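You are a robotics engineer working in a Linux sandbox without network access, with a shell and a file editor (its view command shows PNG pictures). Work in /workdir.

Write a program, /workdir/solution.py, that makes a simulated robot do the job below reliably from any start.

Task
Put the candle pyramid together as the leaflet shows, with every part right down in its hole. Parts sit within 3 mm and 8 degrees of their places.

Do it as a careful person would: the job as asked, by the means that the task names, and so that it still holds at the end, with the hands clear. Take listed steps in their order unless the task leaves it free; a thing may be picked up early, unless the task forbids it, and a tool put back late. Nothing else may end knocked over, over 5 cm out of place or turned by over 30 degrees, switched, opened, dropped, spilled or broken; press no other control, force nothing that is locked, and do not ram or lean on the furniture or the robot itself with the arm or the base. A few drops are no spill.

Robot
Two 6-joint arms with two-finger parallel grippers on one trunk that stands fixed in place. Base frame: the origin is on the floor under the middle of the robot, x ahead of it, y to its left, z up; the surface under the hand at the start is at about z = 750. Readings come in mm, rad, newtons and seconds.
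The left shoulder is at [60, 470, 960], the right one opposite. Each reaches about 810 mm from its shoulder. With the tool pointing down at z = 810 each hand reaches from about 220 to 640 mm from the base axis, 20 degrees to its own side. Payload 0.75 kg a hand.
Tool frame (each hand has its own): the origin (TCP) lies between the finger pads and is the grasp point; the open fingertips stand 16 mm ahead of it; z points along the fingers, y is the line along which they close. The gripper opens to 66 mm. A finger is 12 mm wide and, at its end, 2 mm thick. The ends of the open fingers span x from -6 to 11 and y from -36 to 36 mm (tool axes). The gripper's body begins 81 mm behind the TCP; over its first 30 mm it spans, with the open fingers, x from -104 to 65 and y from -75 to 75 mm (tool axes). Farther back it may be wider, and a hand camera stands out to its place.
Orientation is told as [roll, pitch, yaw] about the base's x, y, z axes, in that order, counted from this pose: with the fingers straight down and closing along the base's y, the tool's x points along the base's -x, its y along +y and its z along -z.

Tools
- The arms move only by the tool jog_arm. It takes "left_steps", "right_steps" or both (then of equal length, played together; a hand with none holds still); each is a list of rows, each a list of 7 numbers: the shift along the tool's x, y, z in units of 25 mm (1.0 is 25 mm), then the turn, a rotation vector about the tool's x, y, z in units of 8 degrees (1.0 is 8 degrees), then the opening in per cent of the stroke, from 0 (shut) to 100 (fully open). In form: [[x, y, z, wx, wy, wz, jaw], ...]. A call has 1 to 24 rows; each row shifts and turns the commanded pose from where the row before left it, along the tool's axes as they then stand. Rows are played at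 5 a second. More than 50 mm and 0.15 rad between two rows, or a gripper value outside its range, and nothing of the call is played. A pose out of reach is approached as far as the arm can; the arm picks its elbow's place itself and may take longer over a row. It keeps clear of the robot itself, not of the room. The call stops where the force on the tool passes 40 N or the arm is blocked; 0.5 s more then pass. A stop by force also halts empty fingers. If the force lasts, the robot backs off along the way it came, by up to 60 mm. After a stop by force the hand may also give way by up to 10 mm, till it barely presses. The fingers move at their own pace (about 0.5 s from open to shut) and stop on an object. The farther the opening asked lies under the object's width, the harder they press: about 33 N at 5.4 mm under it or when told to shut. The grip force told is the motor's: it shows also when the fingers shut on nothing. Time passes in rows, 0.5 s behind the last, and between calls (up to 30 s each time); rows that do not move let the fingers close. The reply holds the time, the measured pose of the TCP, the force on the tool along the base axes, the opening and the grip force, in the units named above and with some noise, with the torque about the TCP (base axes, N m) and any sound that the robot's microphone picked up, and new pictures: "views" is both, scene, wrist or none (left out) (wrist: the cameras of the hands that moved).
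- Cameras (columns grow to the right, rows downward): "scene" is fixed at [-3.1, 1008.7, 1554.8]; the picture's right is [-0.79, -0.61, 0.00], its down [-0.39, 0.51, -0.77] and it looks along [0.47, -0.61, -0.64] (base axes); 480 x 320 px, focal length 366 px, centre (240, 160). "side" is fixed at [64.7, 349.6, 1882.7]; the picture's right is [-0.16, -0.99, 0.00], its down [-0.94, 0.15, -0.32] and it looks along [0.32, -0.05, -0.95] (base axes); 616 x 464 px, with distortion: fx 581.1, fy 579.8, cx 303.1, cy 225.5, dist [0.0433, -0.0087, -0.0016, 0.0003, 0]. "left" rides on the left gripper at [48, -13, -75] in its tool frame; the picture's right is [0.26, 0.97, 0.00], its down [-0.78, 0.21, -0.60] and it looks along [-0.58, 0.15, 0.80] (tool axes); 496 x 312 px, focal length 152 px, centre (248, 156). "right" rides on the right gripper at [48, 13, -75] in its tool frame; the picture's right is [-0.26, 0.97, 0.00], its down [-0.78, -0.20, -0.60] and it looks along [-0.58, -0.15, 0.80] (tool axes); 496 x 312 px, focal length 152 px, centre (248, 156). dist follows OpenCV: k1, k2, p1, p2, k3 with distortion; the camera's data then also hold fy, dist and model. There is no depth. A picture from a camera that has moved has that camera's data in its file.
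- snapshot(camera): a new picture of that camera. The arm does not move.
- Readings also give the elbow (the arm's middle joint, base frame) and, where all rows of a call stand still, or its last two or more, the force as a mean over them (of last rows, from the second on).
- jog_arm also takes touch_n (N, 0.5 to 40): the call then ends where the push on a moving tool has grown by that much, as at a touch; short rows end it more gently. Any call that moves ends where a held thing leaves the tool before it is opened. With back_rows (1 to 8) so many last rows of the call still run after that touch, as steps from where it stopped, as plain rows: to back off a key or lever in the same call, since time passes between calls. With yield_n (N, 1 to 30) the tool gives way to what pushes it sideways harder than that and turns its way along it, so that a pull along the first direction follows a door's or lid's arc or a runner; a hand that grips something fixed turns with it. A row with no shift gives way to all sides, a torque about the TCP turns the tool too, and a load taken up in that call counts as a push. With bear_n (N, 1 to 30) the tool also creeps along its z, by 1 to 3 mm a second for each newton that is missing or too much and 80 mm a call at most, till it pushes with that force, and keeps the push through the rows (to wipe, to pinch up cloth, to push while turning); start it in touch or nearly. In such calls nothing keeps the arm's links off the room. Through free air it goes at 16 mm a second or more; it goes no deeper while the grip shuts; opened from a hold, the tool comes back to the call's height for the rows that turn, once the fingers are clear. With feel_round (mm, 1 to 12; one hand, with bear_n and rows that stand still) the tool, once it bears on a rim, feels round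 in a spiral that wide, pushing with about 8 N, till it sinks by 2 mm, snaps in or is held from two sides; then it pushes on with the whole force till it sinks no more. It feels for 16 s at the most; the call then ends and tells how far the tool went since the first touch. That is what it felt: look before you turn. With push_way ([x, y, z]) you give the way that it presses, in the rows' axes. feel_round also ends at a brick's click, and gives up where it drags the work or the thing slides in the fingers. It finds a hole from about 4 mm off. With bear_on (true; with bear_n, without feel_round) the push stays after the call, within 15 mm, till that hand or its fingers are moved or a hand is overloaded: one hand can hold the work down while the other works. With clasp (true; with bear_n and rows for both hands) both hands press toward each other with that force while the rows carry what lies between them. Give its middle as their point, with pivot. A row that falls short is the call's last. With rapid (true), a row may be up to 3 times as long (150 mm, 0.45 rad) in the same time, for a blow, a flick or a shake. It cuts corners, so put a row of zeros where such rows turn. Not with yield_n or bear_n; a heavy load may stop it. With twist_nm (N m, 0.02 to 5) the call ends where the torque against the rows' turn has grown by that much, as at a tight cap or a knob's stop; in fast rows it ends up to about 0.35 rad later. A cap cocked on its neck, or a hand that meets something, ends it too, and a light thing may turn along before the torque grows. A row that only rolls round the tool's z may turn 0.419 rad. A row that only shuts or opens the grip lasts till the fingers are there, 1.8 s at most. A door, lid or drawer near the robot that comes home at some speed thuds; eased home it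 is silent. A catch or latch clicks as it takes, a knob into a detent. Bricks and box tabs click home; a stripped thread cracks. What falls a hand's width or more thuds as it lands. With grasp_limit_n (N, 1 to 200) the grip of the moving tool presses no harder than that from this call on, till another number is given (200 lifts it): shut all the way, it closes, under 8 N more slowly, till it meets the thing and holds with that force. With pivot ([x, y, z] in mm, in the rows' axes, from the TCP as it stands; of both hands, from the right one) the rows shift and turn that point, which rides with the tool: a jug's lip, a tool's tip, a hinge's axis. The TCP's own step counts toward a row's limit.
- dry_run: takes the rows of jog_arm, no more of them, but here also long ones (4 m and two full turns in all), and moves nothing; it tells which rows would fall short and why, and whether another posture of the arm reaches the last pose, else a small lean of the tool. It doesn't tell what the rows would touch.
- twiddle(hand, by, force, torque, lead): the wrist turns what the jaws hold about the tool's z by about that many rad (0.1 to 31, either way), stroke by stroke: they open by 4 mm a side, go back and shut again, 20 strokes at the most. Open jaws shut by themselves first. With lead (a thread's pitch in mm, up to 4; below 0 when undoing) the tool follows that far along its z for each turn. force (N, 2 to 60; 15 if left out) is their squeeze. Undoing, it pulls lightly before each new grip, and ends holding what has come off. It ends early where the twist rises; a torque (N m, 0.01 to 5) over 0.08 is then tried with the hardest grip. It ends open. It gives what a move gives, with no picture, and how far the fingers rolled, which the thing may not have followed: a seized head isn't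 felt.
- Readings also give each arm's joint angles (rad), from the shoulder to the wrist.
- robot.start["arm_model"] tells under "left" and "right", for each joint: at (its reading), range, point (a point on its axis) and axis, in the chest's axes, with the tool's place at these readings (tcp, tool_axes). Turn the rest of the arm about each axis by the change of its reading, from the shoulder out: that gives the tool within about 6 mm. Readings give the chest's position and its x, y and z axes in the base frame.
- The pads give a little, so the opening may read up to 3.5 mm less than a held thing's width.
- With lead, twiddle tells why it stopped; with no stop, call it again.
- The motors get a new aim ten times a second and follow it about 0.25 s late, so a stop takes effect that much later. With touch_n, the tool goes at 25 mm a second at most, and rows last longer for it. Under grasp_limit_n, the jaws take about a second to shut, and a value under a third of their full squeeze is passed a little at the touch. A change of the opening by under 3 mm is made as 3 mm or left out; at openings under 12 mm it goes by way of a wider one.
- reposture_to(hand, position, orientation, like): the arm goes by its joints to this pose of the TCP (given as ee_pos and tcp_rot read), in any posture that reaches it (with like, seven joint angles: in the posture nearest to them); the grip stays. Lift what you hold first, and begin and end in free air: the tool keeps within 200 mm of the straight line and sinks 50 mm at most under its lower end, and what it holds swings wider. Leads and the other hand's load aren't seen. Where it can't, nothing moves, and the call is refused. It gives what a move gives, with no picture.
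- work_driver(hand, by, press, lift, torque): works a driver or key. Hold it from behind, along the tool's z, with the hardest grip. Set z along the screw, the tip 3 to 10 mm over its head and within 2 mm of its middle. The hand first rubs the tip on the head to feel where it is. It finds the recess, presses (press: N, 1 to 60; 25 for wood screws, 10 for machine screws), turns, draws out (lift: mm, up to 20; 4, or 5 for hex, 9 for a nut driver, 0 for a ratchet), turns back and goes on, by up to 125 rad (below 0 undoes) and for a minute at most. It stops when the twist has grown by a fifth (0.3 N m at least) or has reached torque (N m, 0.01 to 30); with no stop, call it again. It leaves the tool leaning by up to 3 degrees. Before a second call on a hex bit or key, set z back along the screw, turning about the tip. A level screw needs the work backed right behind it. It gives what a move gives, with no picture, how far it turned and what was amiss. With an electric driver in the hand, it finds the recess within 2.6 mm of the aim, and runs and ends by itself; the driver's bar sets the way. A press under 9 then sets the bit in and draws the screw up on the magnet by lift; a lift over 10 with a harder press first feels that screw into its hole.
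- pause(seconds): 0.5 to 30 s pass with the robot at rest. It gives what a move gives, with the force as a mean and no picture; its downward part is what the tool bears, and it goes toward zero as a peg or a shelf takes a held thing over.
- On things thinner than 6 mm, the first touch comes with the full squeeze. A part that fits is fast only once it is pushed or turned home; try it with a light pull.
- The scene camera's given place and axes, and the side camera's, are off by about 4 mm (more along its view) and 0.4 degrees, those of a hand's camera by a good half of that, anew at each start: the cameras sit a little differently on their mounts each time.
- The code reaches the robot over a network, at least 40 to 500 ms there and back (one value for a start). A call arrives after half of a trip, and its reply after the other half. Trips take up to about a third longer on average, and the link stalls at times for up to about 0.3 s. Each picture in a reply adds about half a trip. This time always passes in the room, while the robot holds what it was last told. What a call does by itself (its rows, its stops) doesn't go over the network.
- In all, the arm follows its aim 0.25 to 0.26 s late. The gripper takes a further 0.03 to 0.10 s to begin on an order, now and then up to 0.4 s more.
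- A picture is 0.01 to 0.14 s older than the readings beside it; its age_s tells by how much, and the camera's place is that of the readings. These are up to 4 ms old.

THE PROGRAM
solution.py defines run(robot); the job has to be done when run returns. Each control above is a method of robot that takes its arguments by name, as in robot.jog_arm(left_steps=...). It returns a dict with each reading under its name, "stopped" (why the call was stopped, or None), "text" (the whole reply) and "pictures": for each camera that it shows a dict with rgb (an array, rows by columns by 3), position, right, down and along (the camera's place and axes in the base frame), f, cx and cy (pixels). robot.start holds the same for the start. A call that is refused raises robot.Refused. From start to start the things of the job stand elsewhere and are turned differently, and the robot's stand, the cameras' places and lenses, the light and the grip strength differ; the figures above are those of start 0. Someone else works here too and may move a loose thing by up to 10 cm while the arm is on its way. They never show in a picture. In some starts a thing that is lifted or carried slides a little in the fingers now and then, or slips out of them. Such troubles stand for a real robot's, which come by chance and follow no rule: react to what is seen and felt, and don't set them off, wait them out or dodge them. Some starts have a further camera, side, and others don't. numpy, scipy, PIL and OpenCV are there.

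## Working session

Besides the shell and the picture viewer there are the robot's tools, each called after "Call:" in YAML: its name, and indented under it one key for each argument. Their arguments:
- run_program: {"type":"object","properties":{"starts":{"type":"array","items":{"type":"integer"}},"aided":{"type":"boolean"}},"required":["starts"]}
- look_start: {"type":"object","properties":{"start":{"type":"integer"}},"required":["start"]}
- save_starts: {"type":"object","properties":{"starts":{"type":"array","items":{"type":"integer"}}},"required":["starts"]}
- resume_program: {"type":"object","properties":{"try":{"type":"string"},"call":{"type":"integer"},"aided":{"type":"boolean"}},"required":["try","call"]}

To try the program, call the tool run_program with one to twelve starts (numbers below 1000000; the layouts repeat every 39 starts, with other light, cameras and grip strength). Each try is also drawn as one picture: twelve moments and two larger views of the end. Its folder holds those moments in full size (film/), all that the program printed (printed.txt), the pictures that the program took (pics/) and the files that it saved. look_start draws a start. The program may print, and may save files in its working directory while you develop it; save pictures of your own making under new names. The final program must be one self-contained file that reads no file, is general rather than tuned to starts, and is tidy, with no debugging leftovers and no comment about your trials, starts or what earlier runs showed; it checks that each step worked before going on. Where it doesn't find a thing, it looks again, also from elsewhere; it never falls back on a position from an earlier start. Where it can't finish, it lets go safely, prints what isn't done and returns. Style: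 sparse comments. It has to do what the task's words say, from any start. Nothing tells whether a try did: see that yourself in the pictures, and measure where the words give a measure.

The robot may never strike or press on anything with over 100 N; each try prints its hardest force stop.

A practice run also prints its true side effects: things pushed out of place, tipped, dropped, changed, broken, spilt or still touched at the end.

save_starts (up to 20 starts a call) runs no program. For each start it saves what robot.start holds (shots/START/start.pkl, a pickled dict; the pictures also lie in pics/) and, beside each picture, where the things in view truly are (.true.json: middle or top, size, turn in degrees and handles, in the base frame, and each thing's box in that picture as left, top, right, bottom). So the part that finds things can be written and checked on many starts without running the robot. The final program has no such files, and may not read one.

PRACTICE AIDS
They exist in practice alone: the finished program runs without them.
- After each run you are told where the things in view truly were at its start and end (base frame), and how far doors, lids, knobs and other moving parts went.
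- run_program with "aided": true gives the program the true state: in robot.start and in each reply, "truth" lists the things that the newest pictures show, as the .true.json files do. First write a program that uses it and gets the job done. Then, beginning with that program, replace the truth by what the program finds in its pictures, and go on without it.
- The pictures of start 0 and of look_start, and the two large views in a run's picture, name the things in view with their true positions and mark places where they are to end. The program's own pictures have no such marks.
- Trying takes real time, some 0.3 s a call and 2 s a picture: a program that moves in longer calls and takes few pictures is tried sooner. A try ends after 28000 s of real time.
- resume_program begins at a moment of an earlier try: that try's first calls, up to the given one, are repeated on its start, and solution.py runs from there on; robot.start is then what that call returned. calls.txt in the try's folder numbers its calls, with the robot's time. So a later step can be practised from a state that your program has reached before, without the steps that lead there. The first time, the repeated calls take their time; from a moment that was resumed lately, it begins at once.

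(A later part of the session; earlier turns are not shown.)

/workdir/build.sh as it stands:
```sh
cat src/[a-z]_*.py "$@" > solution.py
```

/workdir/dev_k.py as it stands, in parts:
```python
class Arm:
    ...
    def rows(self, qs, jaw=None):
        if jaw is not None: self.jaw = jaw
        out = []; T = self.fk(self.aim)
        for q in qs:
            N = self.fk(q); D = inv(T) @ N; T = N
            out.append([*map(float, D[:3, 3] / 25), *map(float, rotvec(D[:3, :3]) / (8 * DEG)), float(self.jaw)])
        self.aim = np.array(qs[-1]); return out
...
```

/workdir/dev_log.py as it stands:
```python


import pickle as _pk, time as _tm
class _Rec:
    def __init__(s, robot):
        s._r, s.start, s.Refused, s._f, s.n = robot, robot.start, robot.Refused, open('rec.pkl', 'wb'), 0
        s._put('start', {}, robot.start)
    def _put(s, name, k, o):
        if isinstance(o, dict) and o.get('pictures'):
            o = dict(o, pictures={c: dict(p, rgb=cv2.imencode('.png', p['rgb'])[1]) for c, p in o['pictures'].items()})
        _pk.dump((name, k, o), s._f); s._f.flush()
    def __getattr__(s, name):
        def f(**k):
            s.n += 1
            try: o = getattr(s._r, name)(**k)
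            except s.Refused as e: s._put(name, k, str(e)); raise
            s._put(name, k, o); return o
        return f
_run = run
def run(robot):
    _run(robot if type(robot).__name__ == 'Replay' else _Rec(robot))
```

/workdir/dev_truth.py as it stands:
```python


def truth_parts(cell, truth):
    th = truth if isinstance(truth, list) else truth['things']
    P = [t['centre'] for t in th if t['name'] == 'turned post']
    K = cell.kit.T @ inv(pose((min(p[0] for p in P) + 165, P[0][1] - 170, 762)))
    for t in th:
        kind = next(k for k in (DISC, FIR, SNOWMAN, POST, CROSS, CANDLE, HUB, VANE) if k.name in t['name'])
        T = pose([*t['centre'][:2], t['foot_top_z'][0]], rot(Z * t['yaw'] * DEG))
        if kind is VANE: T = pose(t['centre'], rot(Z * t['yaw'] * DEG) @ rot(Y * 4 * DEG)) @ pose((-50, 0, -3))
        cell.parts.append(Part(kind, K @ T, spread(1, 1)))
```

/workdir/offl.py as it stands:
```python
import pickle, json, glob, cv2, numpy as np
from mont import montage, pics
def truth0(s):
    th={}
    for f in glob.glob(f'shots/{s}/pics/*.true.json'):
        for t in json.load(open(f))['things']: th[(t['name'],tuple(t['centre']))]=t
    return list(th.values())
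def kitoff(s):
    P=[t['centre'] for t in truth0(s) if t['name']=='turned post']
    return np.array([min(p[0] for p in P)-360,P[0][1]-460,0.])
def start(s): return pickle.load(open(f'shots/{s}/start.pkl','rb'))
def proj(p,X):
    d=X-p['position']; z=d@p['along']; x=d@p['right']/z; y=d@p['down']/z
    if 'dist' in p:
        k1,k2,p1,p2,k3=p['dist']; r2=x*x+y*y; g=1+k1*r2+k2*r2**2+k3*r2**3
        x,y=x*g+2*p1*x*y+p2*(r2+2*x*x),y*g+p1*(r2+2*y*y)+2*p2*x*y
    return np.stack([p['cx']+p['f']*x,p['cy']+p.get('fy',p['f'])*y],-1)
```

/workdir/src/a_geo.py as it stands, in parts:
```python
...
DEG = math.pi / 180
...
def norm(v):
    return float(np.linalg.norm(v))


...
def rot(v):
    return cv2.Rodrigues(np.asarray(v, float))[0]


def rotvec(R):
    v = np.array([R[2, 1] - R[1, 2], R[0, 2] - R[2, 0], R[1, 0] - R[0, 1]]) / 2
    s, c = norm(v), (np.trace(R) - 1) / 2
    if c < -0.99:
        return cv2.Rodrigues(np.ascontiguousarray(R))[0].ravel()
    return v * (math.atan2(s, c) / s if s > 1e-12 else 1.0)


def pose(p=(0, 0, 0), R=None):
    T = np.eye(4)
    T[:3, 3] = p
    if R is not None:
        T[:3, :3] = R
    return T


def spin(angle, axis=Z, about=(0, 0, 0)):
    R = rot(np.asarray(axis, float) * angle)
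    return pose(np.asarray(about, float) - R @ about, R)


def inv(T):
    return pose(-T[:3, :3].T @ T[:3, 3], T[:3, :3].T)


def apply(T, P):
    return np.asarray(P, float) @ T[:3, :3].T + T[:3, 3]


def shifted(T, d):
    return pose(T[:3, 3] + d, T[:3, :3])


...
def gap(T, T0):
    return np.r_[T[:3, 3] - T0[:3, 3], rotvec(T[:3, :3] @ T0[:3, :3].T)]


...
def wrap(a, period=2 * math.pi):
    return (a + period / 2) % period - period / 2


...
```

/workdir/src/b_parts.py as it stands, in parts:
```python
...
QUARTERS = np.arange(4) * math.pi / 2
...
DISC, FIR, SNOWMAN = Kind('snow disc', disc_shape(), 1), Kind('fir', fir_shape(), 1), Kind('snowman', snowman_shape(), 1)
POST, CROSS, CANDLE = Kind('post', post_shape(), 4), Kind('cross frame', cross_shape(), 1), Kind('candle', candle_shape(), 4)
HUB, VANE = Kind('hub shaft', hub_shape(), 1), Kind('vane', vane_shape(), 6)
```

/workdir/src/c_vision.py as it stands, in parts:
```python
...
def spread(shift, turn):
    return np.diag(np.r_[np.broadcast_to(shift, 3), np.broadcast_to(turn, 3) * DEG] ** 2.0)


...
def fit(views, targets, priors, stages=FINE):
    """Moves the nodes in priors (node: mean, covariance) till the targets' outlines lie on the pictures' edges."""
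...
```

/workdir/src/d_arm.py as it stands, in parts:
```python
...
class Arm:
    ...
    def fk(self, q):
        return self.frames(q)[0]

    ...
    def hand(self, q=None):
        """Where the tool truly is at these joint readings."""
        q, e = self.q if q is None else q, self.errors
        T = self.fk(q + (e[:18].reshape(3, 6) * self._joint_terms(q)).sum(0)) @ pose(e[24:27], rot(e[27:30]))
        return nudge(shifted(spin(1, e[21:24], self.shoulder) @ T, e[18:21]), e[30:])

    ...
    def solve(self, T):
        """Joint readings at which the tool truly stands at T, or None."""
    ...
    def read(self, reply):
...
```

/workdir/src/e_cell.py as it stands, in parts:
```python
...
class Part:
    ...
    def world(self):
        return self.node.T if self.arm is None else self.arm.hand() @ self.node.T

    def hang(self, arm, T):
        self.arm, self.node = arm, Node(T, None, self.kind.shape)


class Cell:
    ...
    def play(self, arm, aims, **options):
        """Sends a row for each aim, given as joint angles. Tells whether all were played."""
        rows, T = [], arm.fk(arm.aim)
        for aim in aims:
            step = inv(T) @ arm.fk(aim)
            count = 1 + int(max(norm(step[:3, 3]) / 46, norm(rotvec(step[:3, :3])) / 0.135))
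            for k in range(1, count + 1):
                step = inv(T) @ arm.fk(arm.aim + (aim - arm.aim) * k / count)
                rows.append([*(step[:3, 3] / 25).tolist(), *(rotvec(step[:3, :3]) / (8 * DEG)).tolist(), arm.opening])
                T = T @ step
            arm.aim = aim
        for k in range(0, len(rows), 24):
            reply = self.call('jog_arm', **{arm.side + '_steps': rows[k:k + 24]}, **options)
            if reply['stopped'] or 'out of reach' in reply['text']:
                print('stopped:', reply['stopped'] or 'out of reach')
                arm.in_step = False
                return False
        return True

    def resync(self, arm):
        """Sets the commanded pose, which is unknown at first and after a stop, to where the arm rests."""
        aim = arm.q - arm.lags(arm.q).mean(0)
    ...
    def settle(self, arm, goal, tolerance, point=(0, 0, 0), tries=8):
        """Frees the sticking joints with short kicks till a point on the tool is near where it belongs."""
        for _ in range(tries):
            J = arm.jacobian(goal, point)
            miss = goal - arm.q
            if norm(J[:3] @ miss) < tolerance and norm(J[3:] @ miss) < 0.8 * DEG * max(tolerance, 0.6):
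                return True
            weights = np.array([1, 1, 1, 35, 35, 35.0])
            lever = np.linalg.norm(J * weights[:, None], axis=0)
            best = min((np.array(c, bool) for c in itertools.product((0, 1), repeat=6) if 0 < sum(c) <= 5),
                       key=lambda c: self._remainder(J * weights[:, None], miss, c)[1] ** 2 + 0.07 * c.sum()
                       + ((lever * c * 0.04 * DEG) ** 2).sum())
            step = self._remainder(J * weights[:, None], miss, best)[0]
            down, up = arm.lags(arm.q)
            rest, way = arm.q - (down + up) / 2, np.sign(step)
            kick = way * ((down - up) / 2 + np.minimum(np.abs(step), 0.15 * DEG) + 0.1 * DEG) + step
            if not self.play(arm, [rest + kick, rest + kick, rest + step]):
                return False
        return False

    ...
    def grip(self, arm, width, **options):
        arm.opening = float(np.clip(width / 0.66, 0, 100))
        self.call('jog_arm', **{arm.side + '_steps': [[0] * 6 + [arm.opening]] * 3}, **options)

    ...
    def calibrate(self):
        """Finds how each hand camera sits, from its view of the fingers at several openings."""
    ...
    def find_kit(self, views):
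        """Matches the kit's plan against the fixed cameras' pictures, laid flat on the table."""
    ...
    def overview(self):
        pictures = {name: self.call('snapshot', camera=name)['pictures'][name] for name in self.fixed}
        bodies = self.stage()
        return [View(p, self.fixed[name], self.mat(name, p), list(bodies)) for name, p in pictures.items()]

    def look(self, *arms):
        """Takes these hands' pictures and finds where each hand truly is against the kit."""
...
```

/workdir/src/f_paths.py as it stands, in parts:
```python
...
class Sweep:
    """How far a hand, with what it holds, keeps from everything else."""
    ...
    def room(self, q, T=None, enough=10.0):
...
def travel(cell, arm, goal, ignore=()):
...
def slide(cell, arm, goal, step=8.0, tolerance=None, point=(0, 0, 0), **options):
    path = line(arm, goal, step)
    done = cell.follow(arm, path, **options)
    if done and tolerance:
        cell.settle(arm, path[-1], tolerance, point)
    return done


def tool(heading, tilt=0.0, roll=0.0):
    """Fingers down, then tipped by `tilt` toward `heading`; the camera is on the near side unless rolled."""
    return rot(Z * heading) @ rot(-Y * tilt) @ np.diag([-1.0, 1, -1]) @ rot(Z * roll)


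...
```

```bash
cd /workdir; python3 - <<'E'
s=open('src/e_cell.py').read()
old=s[s.index("        rows, T = [], arm.fk(arm.aim)\n"):s.index("        for k in range(0, len(rows), 24):")]
new='''        rows, T, ahead = [], arm.fk(arm.aim), list(aims)
        while ahead:
            step = inv(T) @ arm.fk(ahead[0])
            shift, turn = step[:3, 3], rotvec(step[:3, :3])
            if norm(shift) > 48 or norm(turn) > 0.14 or np.abs(ahead[0] - arm.aim).max() > 0.15:
                ahead.insert(0, (arm.aim + ahead[0]) / 2)
            else:
                rows.append([*(shift / 25).tolist(), *(turn / (8 * DEG)).tolist(), arm.opening])
                T, arm.aim = T @ step, ahead.pop(0)
'''
s=s.replace(old,new)
s=s.replace("kick = way * ((down - up) / 2 + np.minimum(np.abs(step), 0.15 * DEG) + 0.1 * DEG) + step\n","kick, before = way * ((down - up) / 2 + extra) + step, arm.q\n")
s=s.replace('''                return False
        return False

    @staticmethod''','''                return False
            extra = np.where(best, np.where((arm.q - before) * way < 0.3 * np.abs(step), extra + 0.08 * DEG, 0), extra)
        return False

    @staticmethod''')
s=s.replace('''belongs."""
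        for _ in range(tries):''','''belongs."""
        extra = np.zeros(6)
        for _ in range(tries):''')
open('src/e_cell.py','w').write(s)
E
cat > x4.py <<'E'


def run(robot):
    c = Cell(robot); L, R = c.arms
    c.calibrate(); c.find_kit(c.overview()); c.look(L, R); truth_parts(c, robot.start['truth'])
    K = c.kit.T; log = []
    def note(tag, views): log.append((tag, robot.n, [(a.hand(), a.mount, a.width) for a in c.arms], [p.node.T for p in c.parts if p.arm], K)); _pk.dump(log, open('notes.pkl', 'wb'))
    for p, y, t in (((-150, 100, 250), -30, 0), ((-120, 200, 220), 0, 25)):
        travel(c, L, L.solve(pose(apply(K, p), tool(y * DEG, t * DEG)))); c.look(L)
    travel(c, R, R.solve(pose(apply(K, (-150, -380, 250)), tool(30 * DEG)))); c.look(R)
    park = R.q.copy(); show = apply(K, (-150, -170, 215))
    jobs = ((FIR, 33, 15, 21, 5), (SNOWMAN, 38, 15, 20, 5), (VANE, 7, 0, 5, -3), (POST, 117, 15, 17, 5)) if robot.start['left_ee_pos'][0] > 322 and robot.start['left_ee_pos'][0] < 323 else ((CANDLE, 56, 15, 14, 5), (DISC, 39, 10, 16, 5), (CROSS, 10.5, 0, 23, 5), (HUB, 158, 35, 13, 5))
    for kind, h, tilt, w, mid in jobs:
        part = min((p for p in c.parts if p.kind is kind), key=lambda p: norm(p.world()[:3, 3] - L.shoulder))
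        x = {VANE: 16, CROSS: 44}.get(kind, 0)
        def at(a): return part.world() @ spin(a) @ pose((x, 0, h), tool(math.pi * (kind is CROSS), tilt * DEG)) @ pose((-2.5, 0, -10))
        sw = Sweep(c, L, min(66, w + 22), ignore=[part])
        def cost(a):
            q = L.solve(at(a))
            return 1e9 if q is None or L.solve(shifted(at(a), Z * 45)) is None else -sw.room(q) + abs(q[5]) * 2 + abs(q[3]) * 2
        a = min([0] if kind is VANE else QUARTERS + math.pi / 4 if kind is CROSS else np.arange(24) * 15 * DEG, key=cost); print(kind.name, 'cost', cost(a))
        c.grip(L, min(66, w + 22))
        for d in (60, 28):
            T = at(a) @ pose((0, 0, -d))
            if d == 60: travel(c, L, L.solve(T))
            else: slide(c, L, T)
            v = c.look(L); fit(c.views[-2:], [part.node], {part.node: (part.node.T, spread(1, 0.7))})
        n = robot.n; slide(c, L, at(a), tolerance=0.6); print('settle calls', robot.n - n, gap(L.hand(), at(a))[:3].round(2))
        c.grip(L, 0); v = c.look(L); print('width', L.width); note(kind.name + ' shut', v)
        home = L.hand(); part.hang(L, inv(home) @ part.world())
        slide(c, L, shifted(home, Z * 45)); v = c.look(L); note(kind.name + ' lifted', v)
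        Tr = pose((0, 0, 0), tool(-math.pi / 2 if 0 else 30 * DEG, 0)); Tr = pose((0, 0, 0), tool(-80 * DEG, -12 * DEG)); Tr[:3, 3] = show - Tr[:3, :3] @ (78, 10, 0)
        if kind in (DISC, CROSS): Tr[:3, 3] += (0, -15, 25)
        first = True
        for s in (0, 1.57, 0.8):
            best = None
            for s0 in np.arange(4) * math.pi / 2:
              for hd in (-0.3, 0, -0.6):
                W = pose((0, 0, 0), rot(Z * -hd) @ rot(-X * (70 if kind in (DISC, CROSS) else 85) * DEG) @ rot(Z * (s + s0))); W[:3, 3] = show - W[:3, :3] @ (0, 0, mid)
                T = W @ inv(part.node.T); q = L.solve(T)
                if q is not None and (first or abs(wrap(s + s0 - s1, math.pi)) > 0.7):
                    k = norm(q - L.q) + abs(hd)
                    if best is None or k < best[0]: best = k, q, s + s0
            if best is None: print('no pose'); continue
            if first: s1 = best[2]
            try:
                travel(c, L, best[1])
                travel(c, R, R.solve(Tr))
            except Trouble as e: print('skip', e); continue
            first = False
            v = c.look(L, R); note(kind.name + ' shown', v); travel(c, R, R.solve(shifted(Tr, (0, -60, 50))))
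        travel(c, R, park); travel(c, L, L.solve(shifted(home, Z * 45))); c.look(L)
        slide(c, L, shifted(home, Z * (32 if kind in (HUB,) else 20))); c.look(L)
        n = robot.n; slide(c, L, shifted(home, Z * (32 if kind in (HUB,) else 20)), tolerance=0.4); print('settle calls', robot.n - n)
        slide(c, L, shifted(home, -Z * 0.5), step=4); print('back', gap(L.hand(), home)[:3].round(1), L.reply['left_force']); note(kind.name + ' back', c.look(L))
        part.hang(None, part.world()); c.grip(L, min(66, w + 22))
        slide(c, L, L.hand() @ pose((0, 0, -50))); note(kind.name + ' left', c.look(L))
E
sh build.sh dev_truth.py x4.py dev_log.py; python3 -c "
import offl; print(offl.start(22)['left_ee_pos'], offl.start(37)['left_ee_pos'], offl.kitoff(37))
from collections import defaultdict
D=defaultdict(list)
for s in range(39): D[tuple(offl.kitoff(s)[:2]+(525,290))].append(s)
for k,v in D.items(): print(k,v)"
```

```text
[362.2, 208.8, 1051.9] [350.5, 227.7, 1061.2] [  0. -50.   0.]
(np.float64(525.0), np.float64(340.0)) [0, 2, 32, 33]
(np.float64(525.0), np.float64(240.0)) [1, 3, 4, 5, 6, 8, 10, 13, 14, 17, 18, 19, 20, 23, 24, 26, 27, 29, 30, 31, 35, 36, 37, 38]
(np.float64(525.0), np.float64(290.0)) [7, 11, 12, 15, 22, 28]
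(np.float64(575.0), np.float64(240.0)) [9, 16]
(np.float64(575.0), np.float64(140.0)) [21, 25, 34]
```

```bash
cd /workdir && ls && wc -l src/*.py && cat build.sh && cat src/a_geo.py src/b_parts.py
```

```text
build.sh
dev.py
dev_all.py
dev_arm.py
dev_ba.py
dev_cam.py
dev_fing.py
dev_gmm.py
dev_k.py
dev_kit.py
dev_log.py
dev_truth.py
dev_views.py
explib.py
mont.py
offl.py
pics
plot.py
runs
shots
solution.py
src
start0
t1.py
t10.py
t11.py
t12.py
t13.py
t14.py
t15.py
t2.py
t3.py
t4.py
t5.py
t6.py
t7.py
t8.py
t9.py
v
x1.py
x2.py
x3.py
x4.py
  287 src/a_geo.py
   84 src/b_parts.py
  226 src/c_vision.py
  150 src/d_arm.py
  223 src/e_cell.py
  155 src/f_paths.py
 1125 total
cat src/[a-z]_*.py "$@" > solution.py
import itertools
import math

import cv2
import numpy as np
from scipy.spatial import ConvexHull

X, Y, Z = np.eye(3)
DEG = math.pi / 180
MAT, TABLE, RACK, BOARD, BRASS, CREAM, WHITE, RED, GREEN, BLACK, STEEL, HOLE, OTHER = range(13)


# ---------------------------------------------------------------- poses

def norm(v):
    return float(np.linalg.norm(v))


def unit(v):
    v = np.asarray(v, float)
    return v / (np.linalg.norm(v, axis=-1, keepdims=True) + 1e-12)


def dot(a, b):
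    return np.einsum('...i,...i->...', a, b)


def rot(v):
    return cv2.Rodrigues(np.asarray(v, float))[0]


def rotvec(R):
    v = np.array([R[2, 1] - R[1, 2], R[0, 2] - R[2, 0], R[1, 0] - R[0, 1]]) / 2
    s, c = norm(v), (np.trace(R) - 1) / 2
    if c < -0.99:
        return cv2.Rodrigues(np.ascontiguousarray(R))[0].ravel()
    return v * (math.atan2(s, c) / s if s > 1e-12 else 1.0)


def pose(p=(0, 0, 0), R=None):
    T = np.eye(4)
    T[:3, 3] = p
    if R is not None:
        T[:3, :3] = R
    return T


def spin(angle, axis=Z, about=(0, 0, 0)):
    R = rot(np.asarray(axis, float) * angle)
    return pose(np.asarray(about, float) - R @ about, R)


def inv(T):
    return pose(-T[:3, :3].T @ T[:3, 3], T[:3, :3].T)


def apply(T, P):
    return np.asarray(P, float) @ T[:3, :3].T + T[:3, 3]


def shifted(T, d):
    return pose(T[:3, 3] + d, T[:3, :3])


def nudge(T, d):
    """Shift by d[:3] and turn by d[3:] about the pose's own origin, in the outer axes."""
    return pose(T[:3, 3] + d[:3], rot(d[3:]) @ T[:3, :3])


def gap(T, T0):
    return np.r_[T[:3, 3] - T0[:3, 3], rotvec(T[:3, :3] @ T0[:3, :3].T)]


def angle(a, b):
    return math.atan2(norm(np.cross(a, b)), float(np.dot(a, b)))


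def swing(a, b):
    axis = np.cross(a, b)
    if norm(axis) < 1e-9:
        axis = np.cross(a, X if abs(a[0]) < 0.9 else Y)
    return rot(unit(axis) * angle(a, b))


def wrap(a, period=2 * math.pi):
    return (a + period / 2) % period - period / 2


# ---------------------------------------------------------------- shapes

def polygon(r, n, turn=0.0):
    return [(r * math.cos(a), r * math.sin(a)) for a in np.arange(n) * 2 * math.pi / n + turn]


class Shape:
    """A union of cone frustums and convex hulls, with the edges that a camera can see on it."""

    def __init__(self, step=2.0):
        self.step = step
        self.cones, self.hulls, self.edges = [], [], []

    def _edge(self, P, tangent, n1, n2, spacing, colour):
        parts = np.broadcast_arrays(P, tangent, n1, n2)
        self.edges.append(np.c_[np.hstack(parts), np.tile([spacing, colour], (len(P), 1))])

    def _circle(self, r):
        a = np.linspace(0, 2 * math.pi, int(np.clip(round(r * 1.6 / self.step) * 4, 12, 120)), endpoint=False)
        return np.c_[np.cos(a), np.sin(a), 0 * a], np.c_[-np.sin(a), np.cos(a), 0 * a]

    def _line(self, a, b):
        n = int(max(2, round(norm(b - a) / self.step)))
        return a + np.outer((np.arange(n) + 0.5) / n, b - a), unit(b - a), norm(b - a) / n

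    def lathe(self, colour, profile, at=(0, 0, 0)):
        at = np.array(at, float)
        full = np.array([(0, profile[0][1]), *profile, (0, profile[-1][1])], float)
        slope = unit(np.diff(full, axis=0))
        for (r0, z0), (r1, z1) in zip(profile, profile[1:]):
            if z1 > z0:
                self.cones.append([*(at + z0 * Z), *Z, r0, r1, z1 - z0, colour])
        for (r, z), a, b in zip(full[1:], slope, slope[1:]):
            if r > 0.5 and a[0] * b[1] - a[1] * b[0] > 0.05:
                out, along = self._circle(r)
                self._edge(at + r * out + z * Z, along, out * a[1] - Z * a[0], out * b[1] - Z * b[0],
                           2 * math.pi * r / len(out), -1)
        return self

    def hull(self, colour, points, edges=True):
        points = np.asarray(points, float)
        h = ConvexHull(points)
        _, first = np.unique(np.round(h.equations, 5) + 0.0, axis=0, return_index=True)
        self.hulls.append((h.equations[first], points, colour))
        found = {}
        for f, (corners, others) in enumerate(zip(h.simplices, h.neighbors)):
            for k, g in enumerate(others):
                if edges and h.equations[f, :3] @ h.equations[g, :3] < 0.9995:
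                    found[tuple(sorted(np.delete(corners, k)))] = h.equations[f, :3], h.equations[g, :3]
        for (i, j), normals in sorted(found.items()):
            P, along, spacing = self._line(points[i], points[j])
            self._edge(P, along, *normals, spacing, -1)
        return self

    def prism(self, colour, outline, z0, z1, T=np.eye(4), edges=True):
        return self.hull(colour, apply(T, [(x, y, z) for z in (z0, z1) for x, y in outline]), edges)

    def box(self, colour, xs, ys, zs, T=np.eye(4), edges=True):
        return self.hull(colour, apply(T, list(itertools.product(xs, ys, zs))), edges)

    def hole(self, at, r, facing=Z, colour=HOLE):
        out, along = self._circle(r)
        self._edge(np.add(at, r * out), along, facing, out, 2 * math.pi * r / len(out), colour)
        return self

    def slot(self, xs, ys, z, T=np.eye(4)):
        corners = apply(T, [(xs[0], ys[0], z), (xs[1], ys[0], z), (xs[1], ys[1], z), (xs[0], ys[1], z)])
        for a, b in zip(corners, np.roll(corners, -1, 0)):
            P, along, spacing = self._line(a, b)
            self._edge(P, along, Z, np.cross(along, Z), spacing, HOLE)
        return self

    def done(self):
        self.cones = np.array(self.cones, float).reshape(-1, 10)
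        self.edges = np.vstack(self.edges) if self.edges else np.zeros((0, 14))
        c = self.cones
        balls = [np.c_[c[:, :3] + c[:, 3:6] * c[:, 8:9] / 2, np.hypot(c[:, 6:8].max(1), c[:, 8] / 2)]]
        for _, points, _ in self.hulls:
            middle = (points.min(0) + points.max(0)) / 2
            balls.append([[*middle, np.linalg.norm(points - middle, axis=1).max()]])
        self.balls = np.vstack(balls)
        self.colours = np.r_[c[:, 9], [h[2] for h in self.hulls]].astype(int)
        low, high = (self.balls[:, :3] - self.balls[:, 3:]).min(0), (self.balls[:, :3] + self.balls[:, 3:]).max(0)
        self.middle = (low + high) / 2
        self.radius = (np.linalg.norm(self.balls[:, :3] - self.middle, axis=1) + self.balls[:, 3]).max()
        counts = np.maximum(1, np.round(c[:, 8] / self.step)).astype(int)
        self.flanks = np.array([(k, (i + 0.5) / n, side, c[k, 8] / n) for k, n in enumerate(counts)
                                for i in range(n) for side in (-1, 1)]).reshape(-1, 4)
        return self

    def surface(self, spacing):
        """Points spread over the shape's skin, and their colours."""
        found = []
        for *at, _, _, _, r0, r1, h, colour in self.cones:
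            profile = np.array([(0, 0), (r0, 0), (r1, h), (0, h)])
            for a, b in zip(profile, profile[1:]):
                for r, z in np.linspace(a, b, 2 + int(norm(b - a) / spacing)):
                    ring = np.array(polygon(r, 3 + int(6.3 * r / spacing)))
                    found.append(np.c_[ring + at[:2], np.tile((at[2] + z, colour), (len(ring), 1))])
        for _, points, colour in self.hulls:
            for a, b, c in points[ConvexHull(points).simplices]:
                n = 1 + int(max(norm(b - a), norm(c - a), norm(c - b)) / spacing)
                u, v = np.nonzero(np.add.outer(np.arange(n + 1), np.arange(n + 1)) <= n)
                found.append(np.c_[a + np.outer(u / n, b - a) + np.outer(v / n, c - a), np.full(len(u), colour)])
        found = np.vstack(found)
        found = found[np.argsort(-np.linalg.norm(found[:, :3] - self.middle, axis=1))]
        found = found[np.unique(np.floor(found[:, :3] / spacing), axis=0, return_index=True)[1]]
        found = found[self.distance(found[:, :3], 1.0) > -0.3]
        return found[:, :3], found[:, 3].astype(int)

    def outline(self, eye):
        """Edge points with their tangent, outward way, spacing, the colour inside a mark and whether they count."""
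        e = self.edges
        sight = eye - e[:, :3]
        f1, f2 = dot(e[:, 6:9], sight), dot(e[:, 9:12], sight)
        mark = e[:, 13] >= 0
        usable = np.where(mark, f1 > 0.15 * np.linalg.norm(sight, axis=1), f1 * f2 < 0)
        out = np.where(mark[:, None], e[:, 9:12], e[:, 6:9] + e[:, 9:12])
        k, share, side, spacing = self.flanks.T
        c = self.cones[k.astype(int)]
        axis, slope = c[:, 3:6], (c[:, 7] - c[:, 6]) / c[:, 8]
        v = eye - c[:, :3]
        height = dot(v, axis)
        v = v - height[:, None] * axis
        cos = (c[:, 6] + slope * height) / (np.linalg.norm(v, axis=1) + 1e-9)
        seen, cos, v = np.abs(cos) < 0.97, np.clip(cos, -1, 1), unit(v)
        way = cos[:, None] * v + (side * np.sqrt(1 - cos ** 2))[:, None] * np.cross(axis, v)
        h = share * c[:, 8]
        P = c[:, :3] + h[:, None] * axis + (c[:, 6] + slope * h)[:, None] * way
        return (np.vstack([e[:, :3], P]), np.vstack([e[:, 3:6], unit(axis + slope[:, None] * way)]),
                np.vstack([out, way - slope[:, None] * axis]), np.r_[e[:, 12], spacing],
                np.r_[e[:, 13], -np.ones(len(P))].astype(int), np.r_[usable, seen])

    def cast(self, eye, rays):
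        """Distance along each unit ray to the shape, and the colour met."""
        depth, colour = np.full(len(rays), np.inf), np.full(len(rays), OTHER)
        v = self.balls[:, :3] - eye
        ahead = rays @ v.T
        outside = dot(v, v) - self.balls[:, 3] ** 2
        i, k = np.nonzero((outside < 0) | ((ahead > 0) & (ahead ** 2 > outside)))
        t = np.full(len(i), np.inf)
        round_ = k < len(self.cones)
        with np.errstate(all='ignore'):
            t[round_] = self._meet_cones(eye, rays[i[round_]], self.cones[k[round_]])
            for h in np.unique(k[~round_]):
                planes, m = self.hulls[h - len(self.cones)][0], k == h
                rate = rays[i[m]] @ planes[:, :3].T
                reach = -(planes[:, :3] @ eye + planes[:, 3]) / rate
                enter = np.where(rate < 0, reach, -np.inf).max(1)
                leave = np.where(rate >= 0, reach, np.inf).min(1)
                t[m] = np.where((enter < leave) & (enter > 0), enter, np.inf)
        order = np.argsort(-t)
        order = order[np.isfinite(t[order])]
        depth[i[order]], colour[i[order]] = t[order], self.colours[k[order]]
        return depth, colour

    @staticmethod
    def _meet_cones(eye, d, c):
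        o, axis, slope = eye - c[:, :3], c[:, 3:6], (c[:, 7] - c[:, 6]) / c[:, 8]
        oz, dz = dot(o, axis), dot(d, axis)
        r, dr = c[:, 6] + slope * oz, slope * dz
        A, B, C = 1 - dz ** 2 - dr ** 2, dot(o, d) - oz * dz - r * dr, dot(o, o) - oz ** 2 - r ** 2
        best = np.full(len(d), np.inf)
        for t in ((-B - np.sqrt(B * B - A * C)) / A, (-B + np.sqrt(B * B - A * C)) / A):
            best = np.where((t > 0) & (t < best) & (np.abs(oz + t * dz - c[:, 8] / 2) <= c[:, 8] / 2), t, best)
        for t in (-oz / dz, (c[:, 8] - oz) / dz):
            best = np.where((t > 0) & (t < best) & (A * t * t + 2 * B * t + C <= 0), t, best)
        return best

    def distance(self, P, within=30.0):
        """Signed distance of points from the shape, cut off at `within`."""
        best = np.full(len(P), within)
        b = self.balls
        i, k = np.nonzero(dot(P, P)[:, None] - 2 * P @ b[:, :3].T + dot(b[:, :3], b[:, :3]) < (b[:, 3] + within) ** 2)
        round_ = k < len(self.cones)
        c = self.cones[k[round_]]
        o = P[i[round_]] - c[:, :3]
        h = dot(o, c[:, 3:6])
        side = np.sqrt(np.maximum(dot(o, o) - h * h, 0)) - c[:, 6] - (c[:, 7] - c[:, 6]) * np.clip(h / c[:, 8], 0, 1)
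        end = np.maximum(-h, h - c[:, 8])
        np.minimum.at(best, i[round_], np.where((side > 0) & (end > 0), np.hypot(side, end), np.maximum(side, end)))
        for h in np.unique(k[~round_]):
            planes, m = self.hulls[h - len(self.cones)][0], i[k == h]
            best[m] = np.minimum(best[m], (P[m] @ planes[:, :3].T + planes[:, 3]).max(1))
        return best


def cast(bodies, eye, rays):
    """Nearest hit among (shape, pose) pairs: distance, colour and the body's index."""
    depth, colour, which = np.full(len(rays), np.inf), np.full(len(rays), OTHER), np.full(len(rays), -1)
    for n, (shape, T) in enumerate(bodies):
        v = apply(T, shape.middle) - eye
        outside = v @ v - shape.radius ** 2
        near = np.nonzero(rays @ v > math.sqrt(outside))[0] if outside > 0 else np.arange(len(rays))
        if len(near):
            t, c = shape.cast(apply(inv(T), eye), rays[near] @ T[:3, :3])
            m = t < depth[near]
            depth[near[m]], colour[near[m]], which[near[m]] = t[m], c[m], n
    return depth, colour, which


# ---------------------------------------------------------------- the kit (mm; origin under the middle of the base)

BOARD_TOP, POST_AT, CUP_AT = 18.0, 48.0, 84.5
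QUARTERS = np.arange(4) * math.pi / 2


def kit_shape():
    s = Shape(4.0)
    s.box(MAT, (-234.3, 111.9), (-458.0, 416.6), (-2, 0))
    s.prism(BOARD, polygon(110.6, 8, math.pi / 8), 0, BOARD_TOP)
    for a in QUARTERS:
        s.hole(apply(spin(a), (POST_AT, POST_AT, BOARD_TOP)), 4.6)
        s.lathe(BRASS, [(17, 0), (17, 1.5), (8.5, 1.5), (8.5, 13)], apply(spin(a), (CUP_AT, 0, BOARD_TOP)))
    s.lathe(BRASS, [(9.6, 0), (9.6, 5.4)], (0, 0, BOARD_TOP)).hole((0, 0, BOARD_TOP + 5.4), 2.9)
    racks = [(-45.5, 170, 144.5, 15.1, 19.2), (-45.7, -245, 144.5, 15, 15.5), (64.5, -175.1, 19.9, 19.9, 29.5),
             (-170.4, -135, 20.1, 20.1, 19.1), (-192.8, 15.2, 12.6, 35.2, 7.3)]
    racks += [(-185 + 89.5 * i, 262.6, 12, 21.9, 14.3) for i in range(2)]
    racks += [(-185 + 84.7 * i, -322.8, 12, 21.9, 14.3) for i in range(4)]
    for x, y, a, b, h in racks:
        s.box(RACK, (x - a, x + a), (y - b, y + b), (0, h))
    return s.done()


def post_shape():
    return Shape().lathe(CREAM, [(4.2, 0), (4.2, 14), (8.5, 14), (8.5, 30), (6.5, 33), (8.5, 37), (6.5, 42), (6.5, 95),
                                 (8.5, 100), (6.5, 105), (8.5, 109), (8.5, 124), (3.7, 124), (3.7, 133),
                                 (1.5, 142)]).done()


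def candle_shape():
    return Shape().lathe(RED, [(7, 0), (7, 66), (2.5, 70)]).done()


def fir_shape():
    s = Shape().lathe(RACK, [(3, 0), (3, 8), (10, 8), (10, 12)])
    return s.lathe(GREEN, [(13, 16), (13, 25), (10.5, 27), (10.5, 39), (7.5, 41), (7.5, 52), (2.5, 55), (0.3, 65)]).done()


def snowman_shape():
    s = Shape().lathe(WHITE, [(3, 0), (3, 8), (10, 8), (13, 14), (13, 24), (9, 32), (10, 36), (10, 48)])
    return s.lathe(BLACK, [(10, 48), (10, 49.5), (6.5, 49.5), (6.5, 62)]).done()


def disc_shape():
    s = Shape(3.0).lathe(STEEL, [(2.5, 0), (2.5, 18)]).lathe(WHITE, [(51, 18), (51, 27)]).lathe(CREAM, [(8, 27), (8, 49)])
    return s.hole((0, 0, 49), 2.6).hole((34, 0, 27), 3.4).hole((-34, 0, 27), 3.4).done()


def cross_shape():
    s = Shape()
    end = [(68 + 11.5 * math.cos(a), 11.5 * math.sin(a)) for a in np.linspace(-1, 1, 9) * math.pi / 2]
    for a in (1, 3):
        s.prism(RED, end + [(-x, y) for x, y in end], 0, 10.5, spin(a * math.pi / 4))
    s.lathe(RED, [(24, 0), (24, 10.5)]).hole((0, 0, 10.5), 3.2)
    for a in QUARTERS:
        s.hole(apply(spin(a), (POST_AT, POST_AT, 10.5)), 4.1)
    return s.done()


def hub_shape():
    s = Shape().lathe(STEEL, [(2, 0), (2, 104)]).lathe(CREAM, [(9.5, 104), (9.5, 128), (33.5, 128), (33.5, 146)])
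    s.lathe(RED, [(6.5, 146), (6.5, 166), (2, 173)])
    for k in range(6):
        s.slot((17, 30), (-1, 1), 146, spin(k * math.pi / 3))
    return s.done()


def vane_shape():
    s = Shape().box(CREAM, (-6, 38), (-2.5, 2.5), (0, 12)).box(CREAM, (-6, 6), (-1, 1), (-12, 0))
    blade = [(36, -11), (86, -20), (95, -16), (106, 15), (102, 21), (38, 11)]
    return s.prism(CREAM, blade, -1, 1, pose((0, 0, 8), rot(X * 30 * DEG))).done()


class Kind:
    def __init__(self, name, shape, count):
        self.name, self.shape, self.count = name, shape, count
        self.points, self.colours = shape.surface(4.0)


DISC, FIR, SNOWMAN = Kind('snow disc', disc_shape(), 1), Kind('fir', fir_shape(), 1), Kind('snowman', snowman_shape(), 1)
POST, CROSS, CANDLE = Kind('post', post_shape(), 4), Kind('cross frame', cross_shape(), 1), Kind('candle', candle_shape(), 4)
HUB, VANE = Kind('hub shaft', hub_shape(), 1), Kind('vane', vane_shape(), 6)
```

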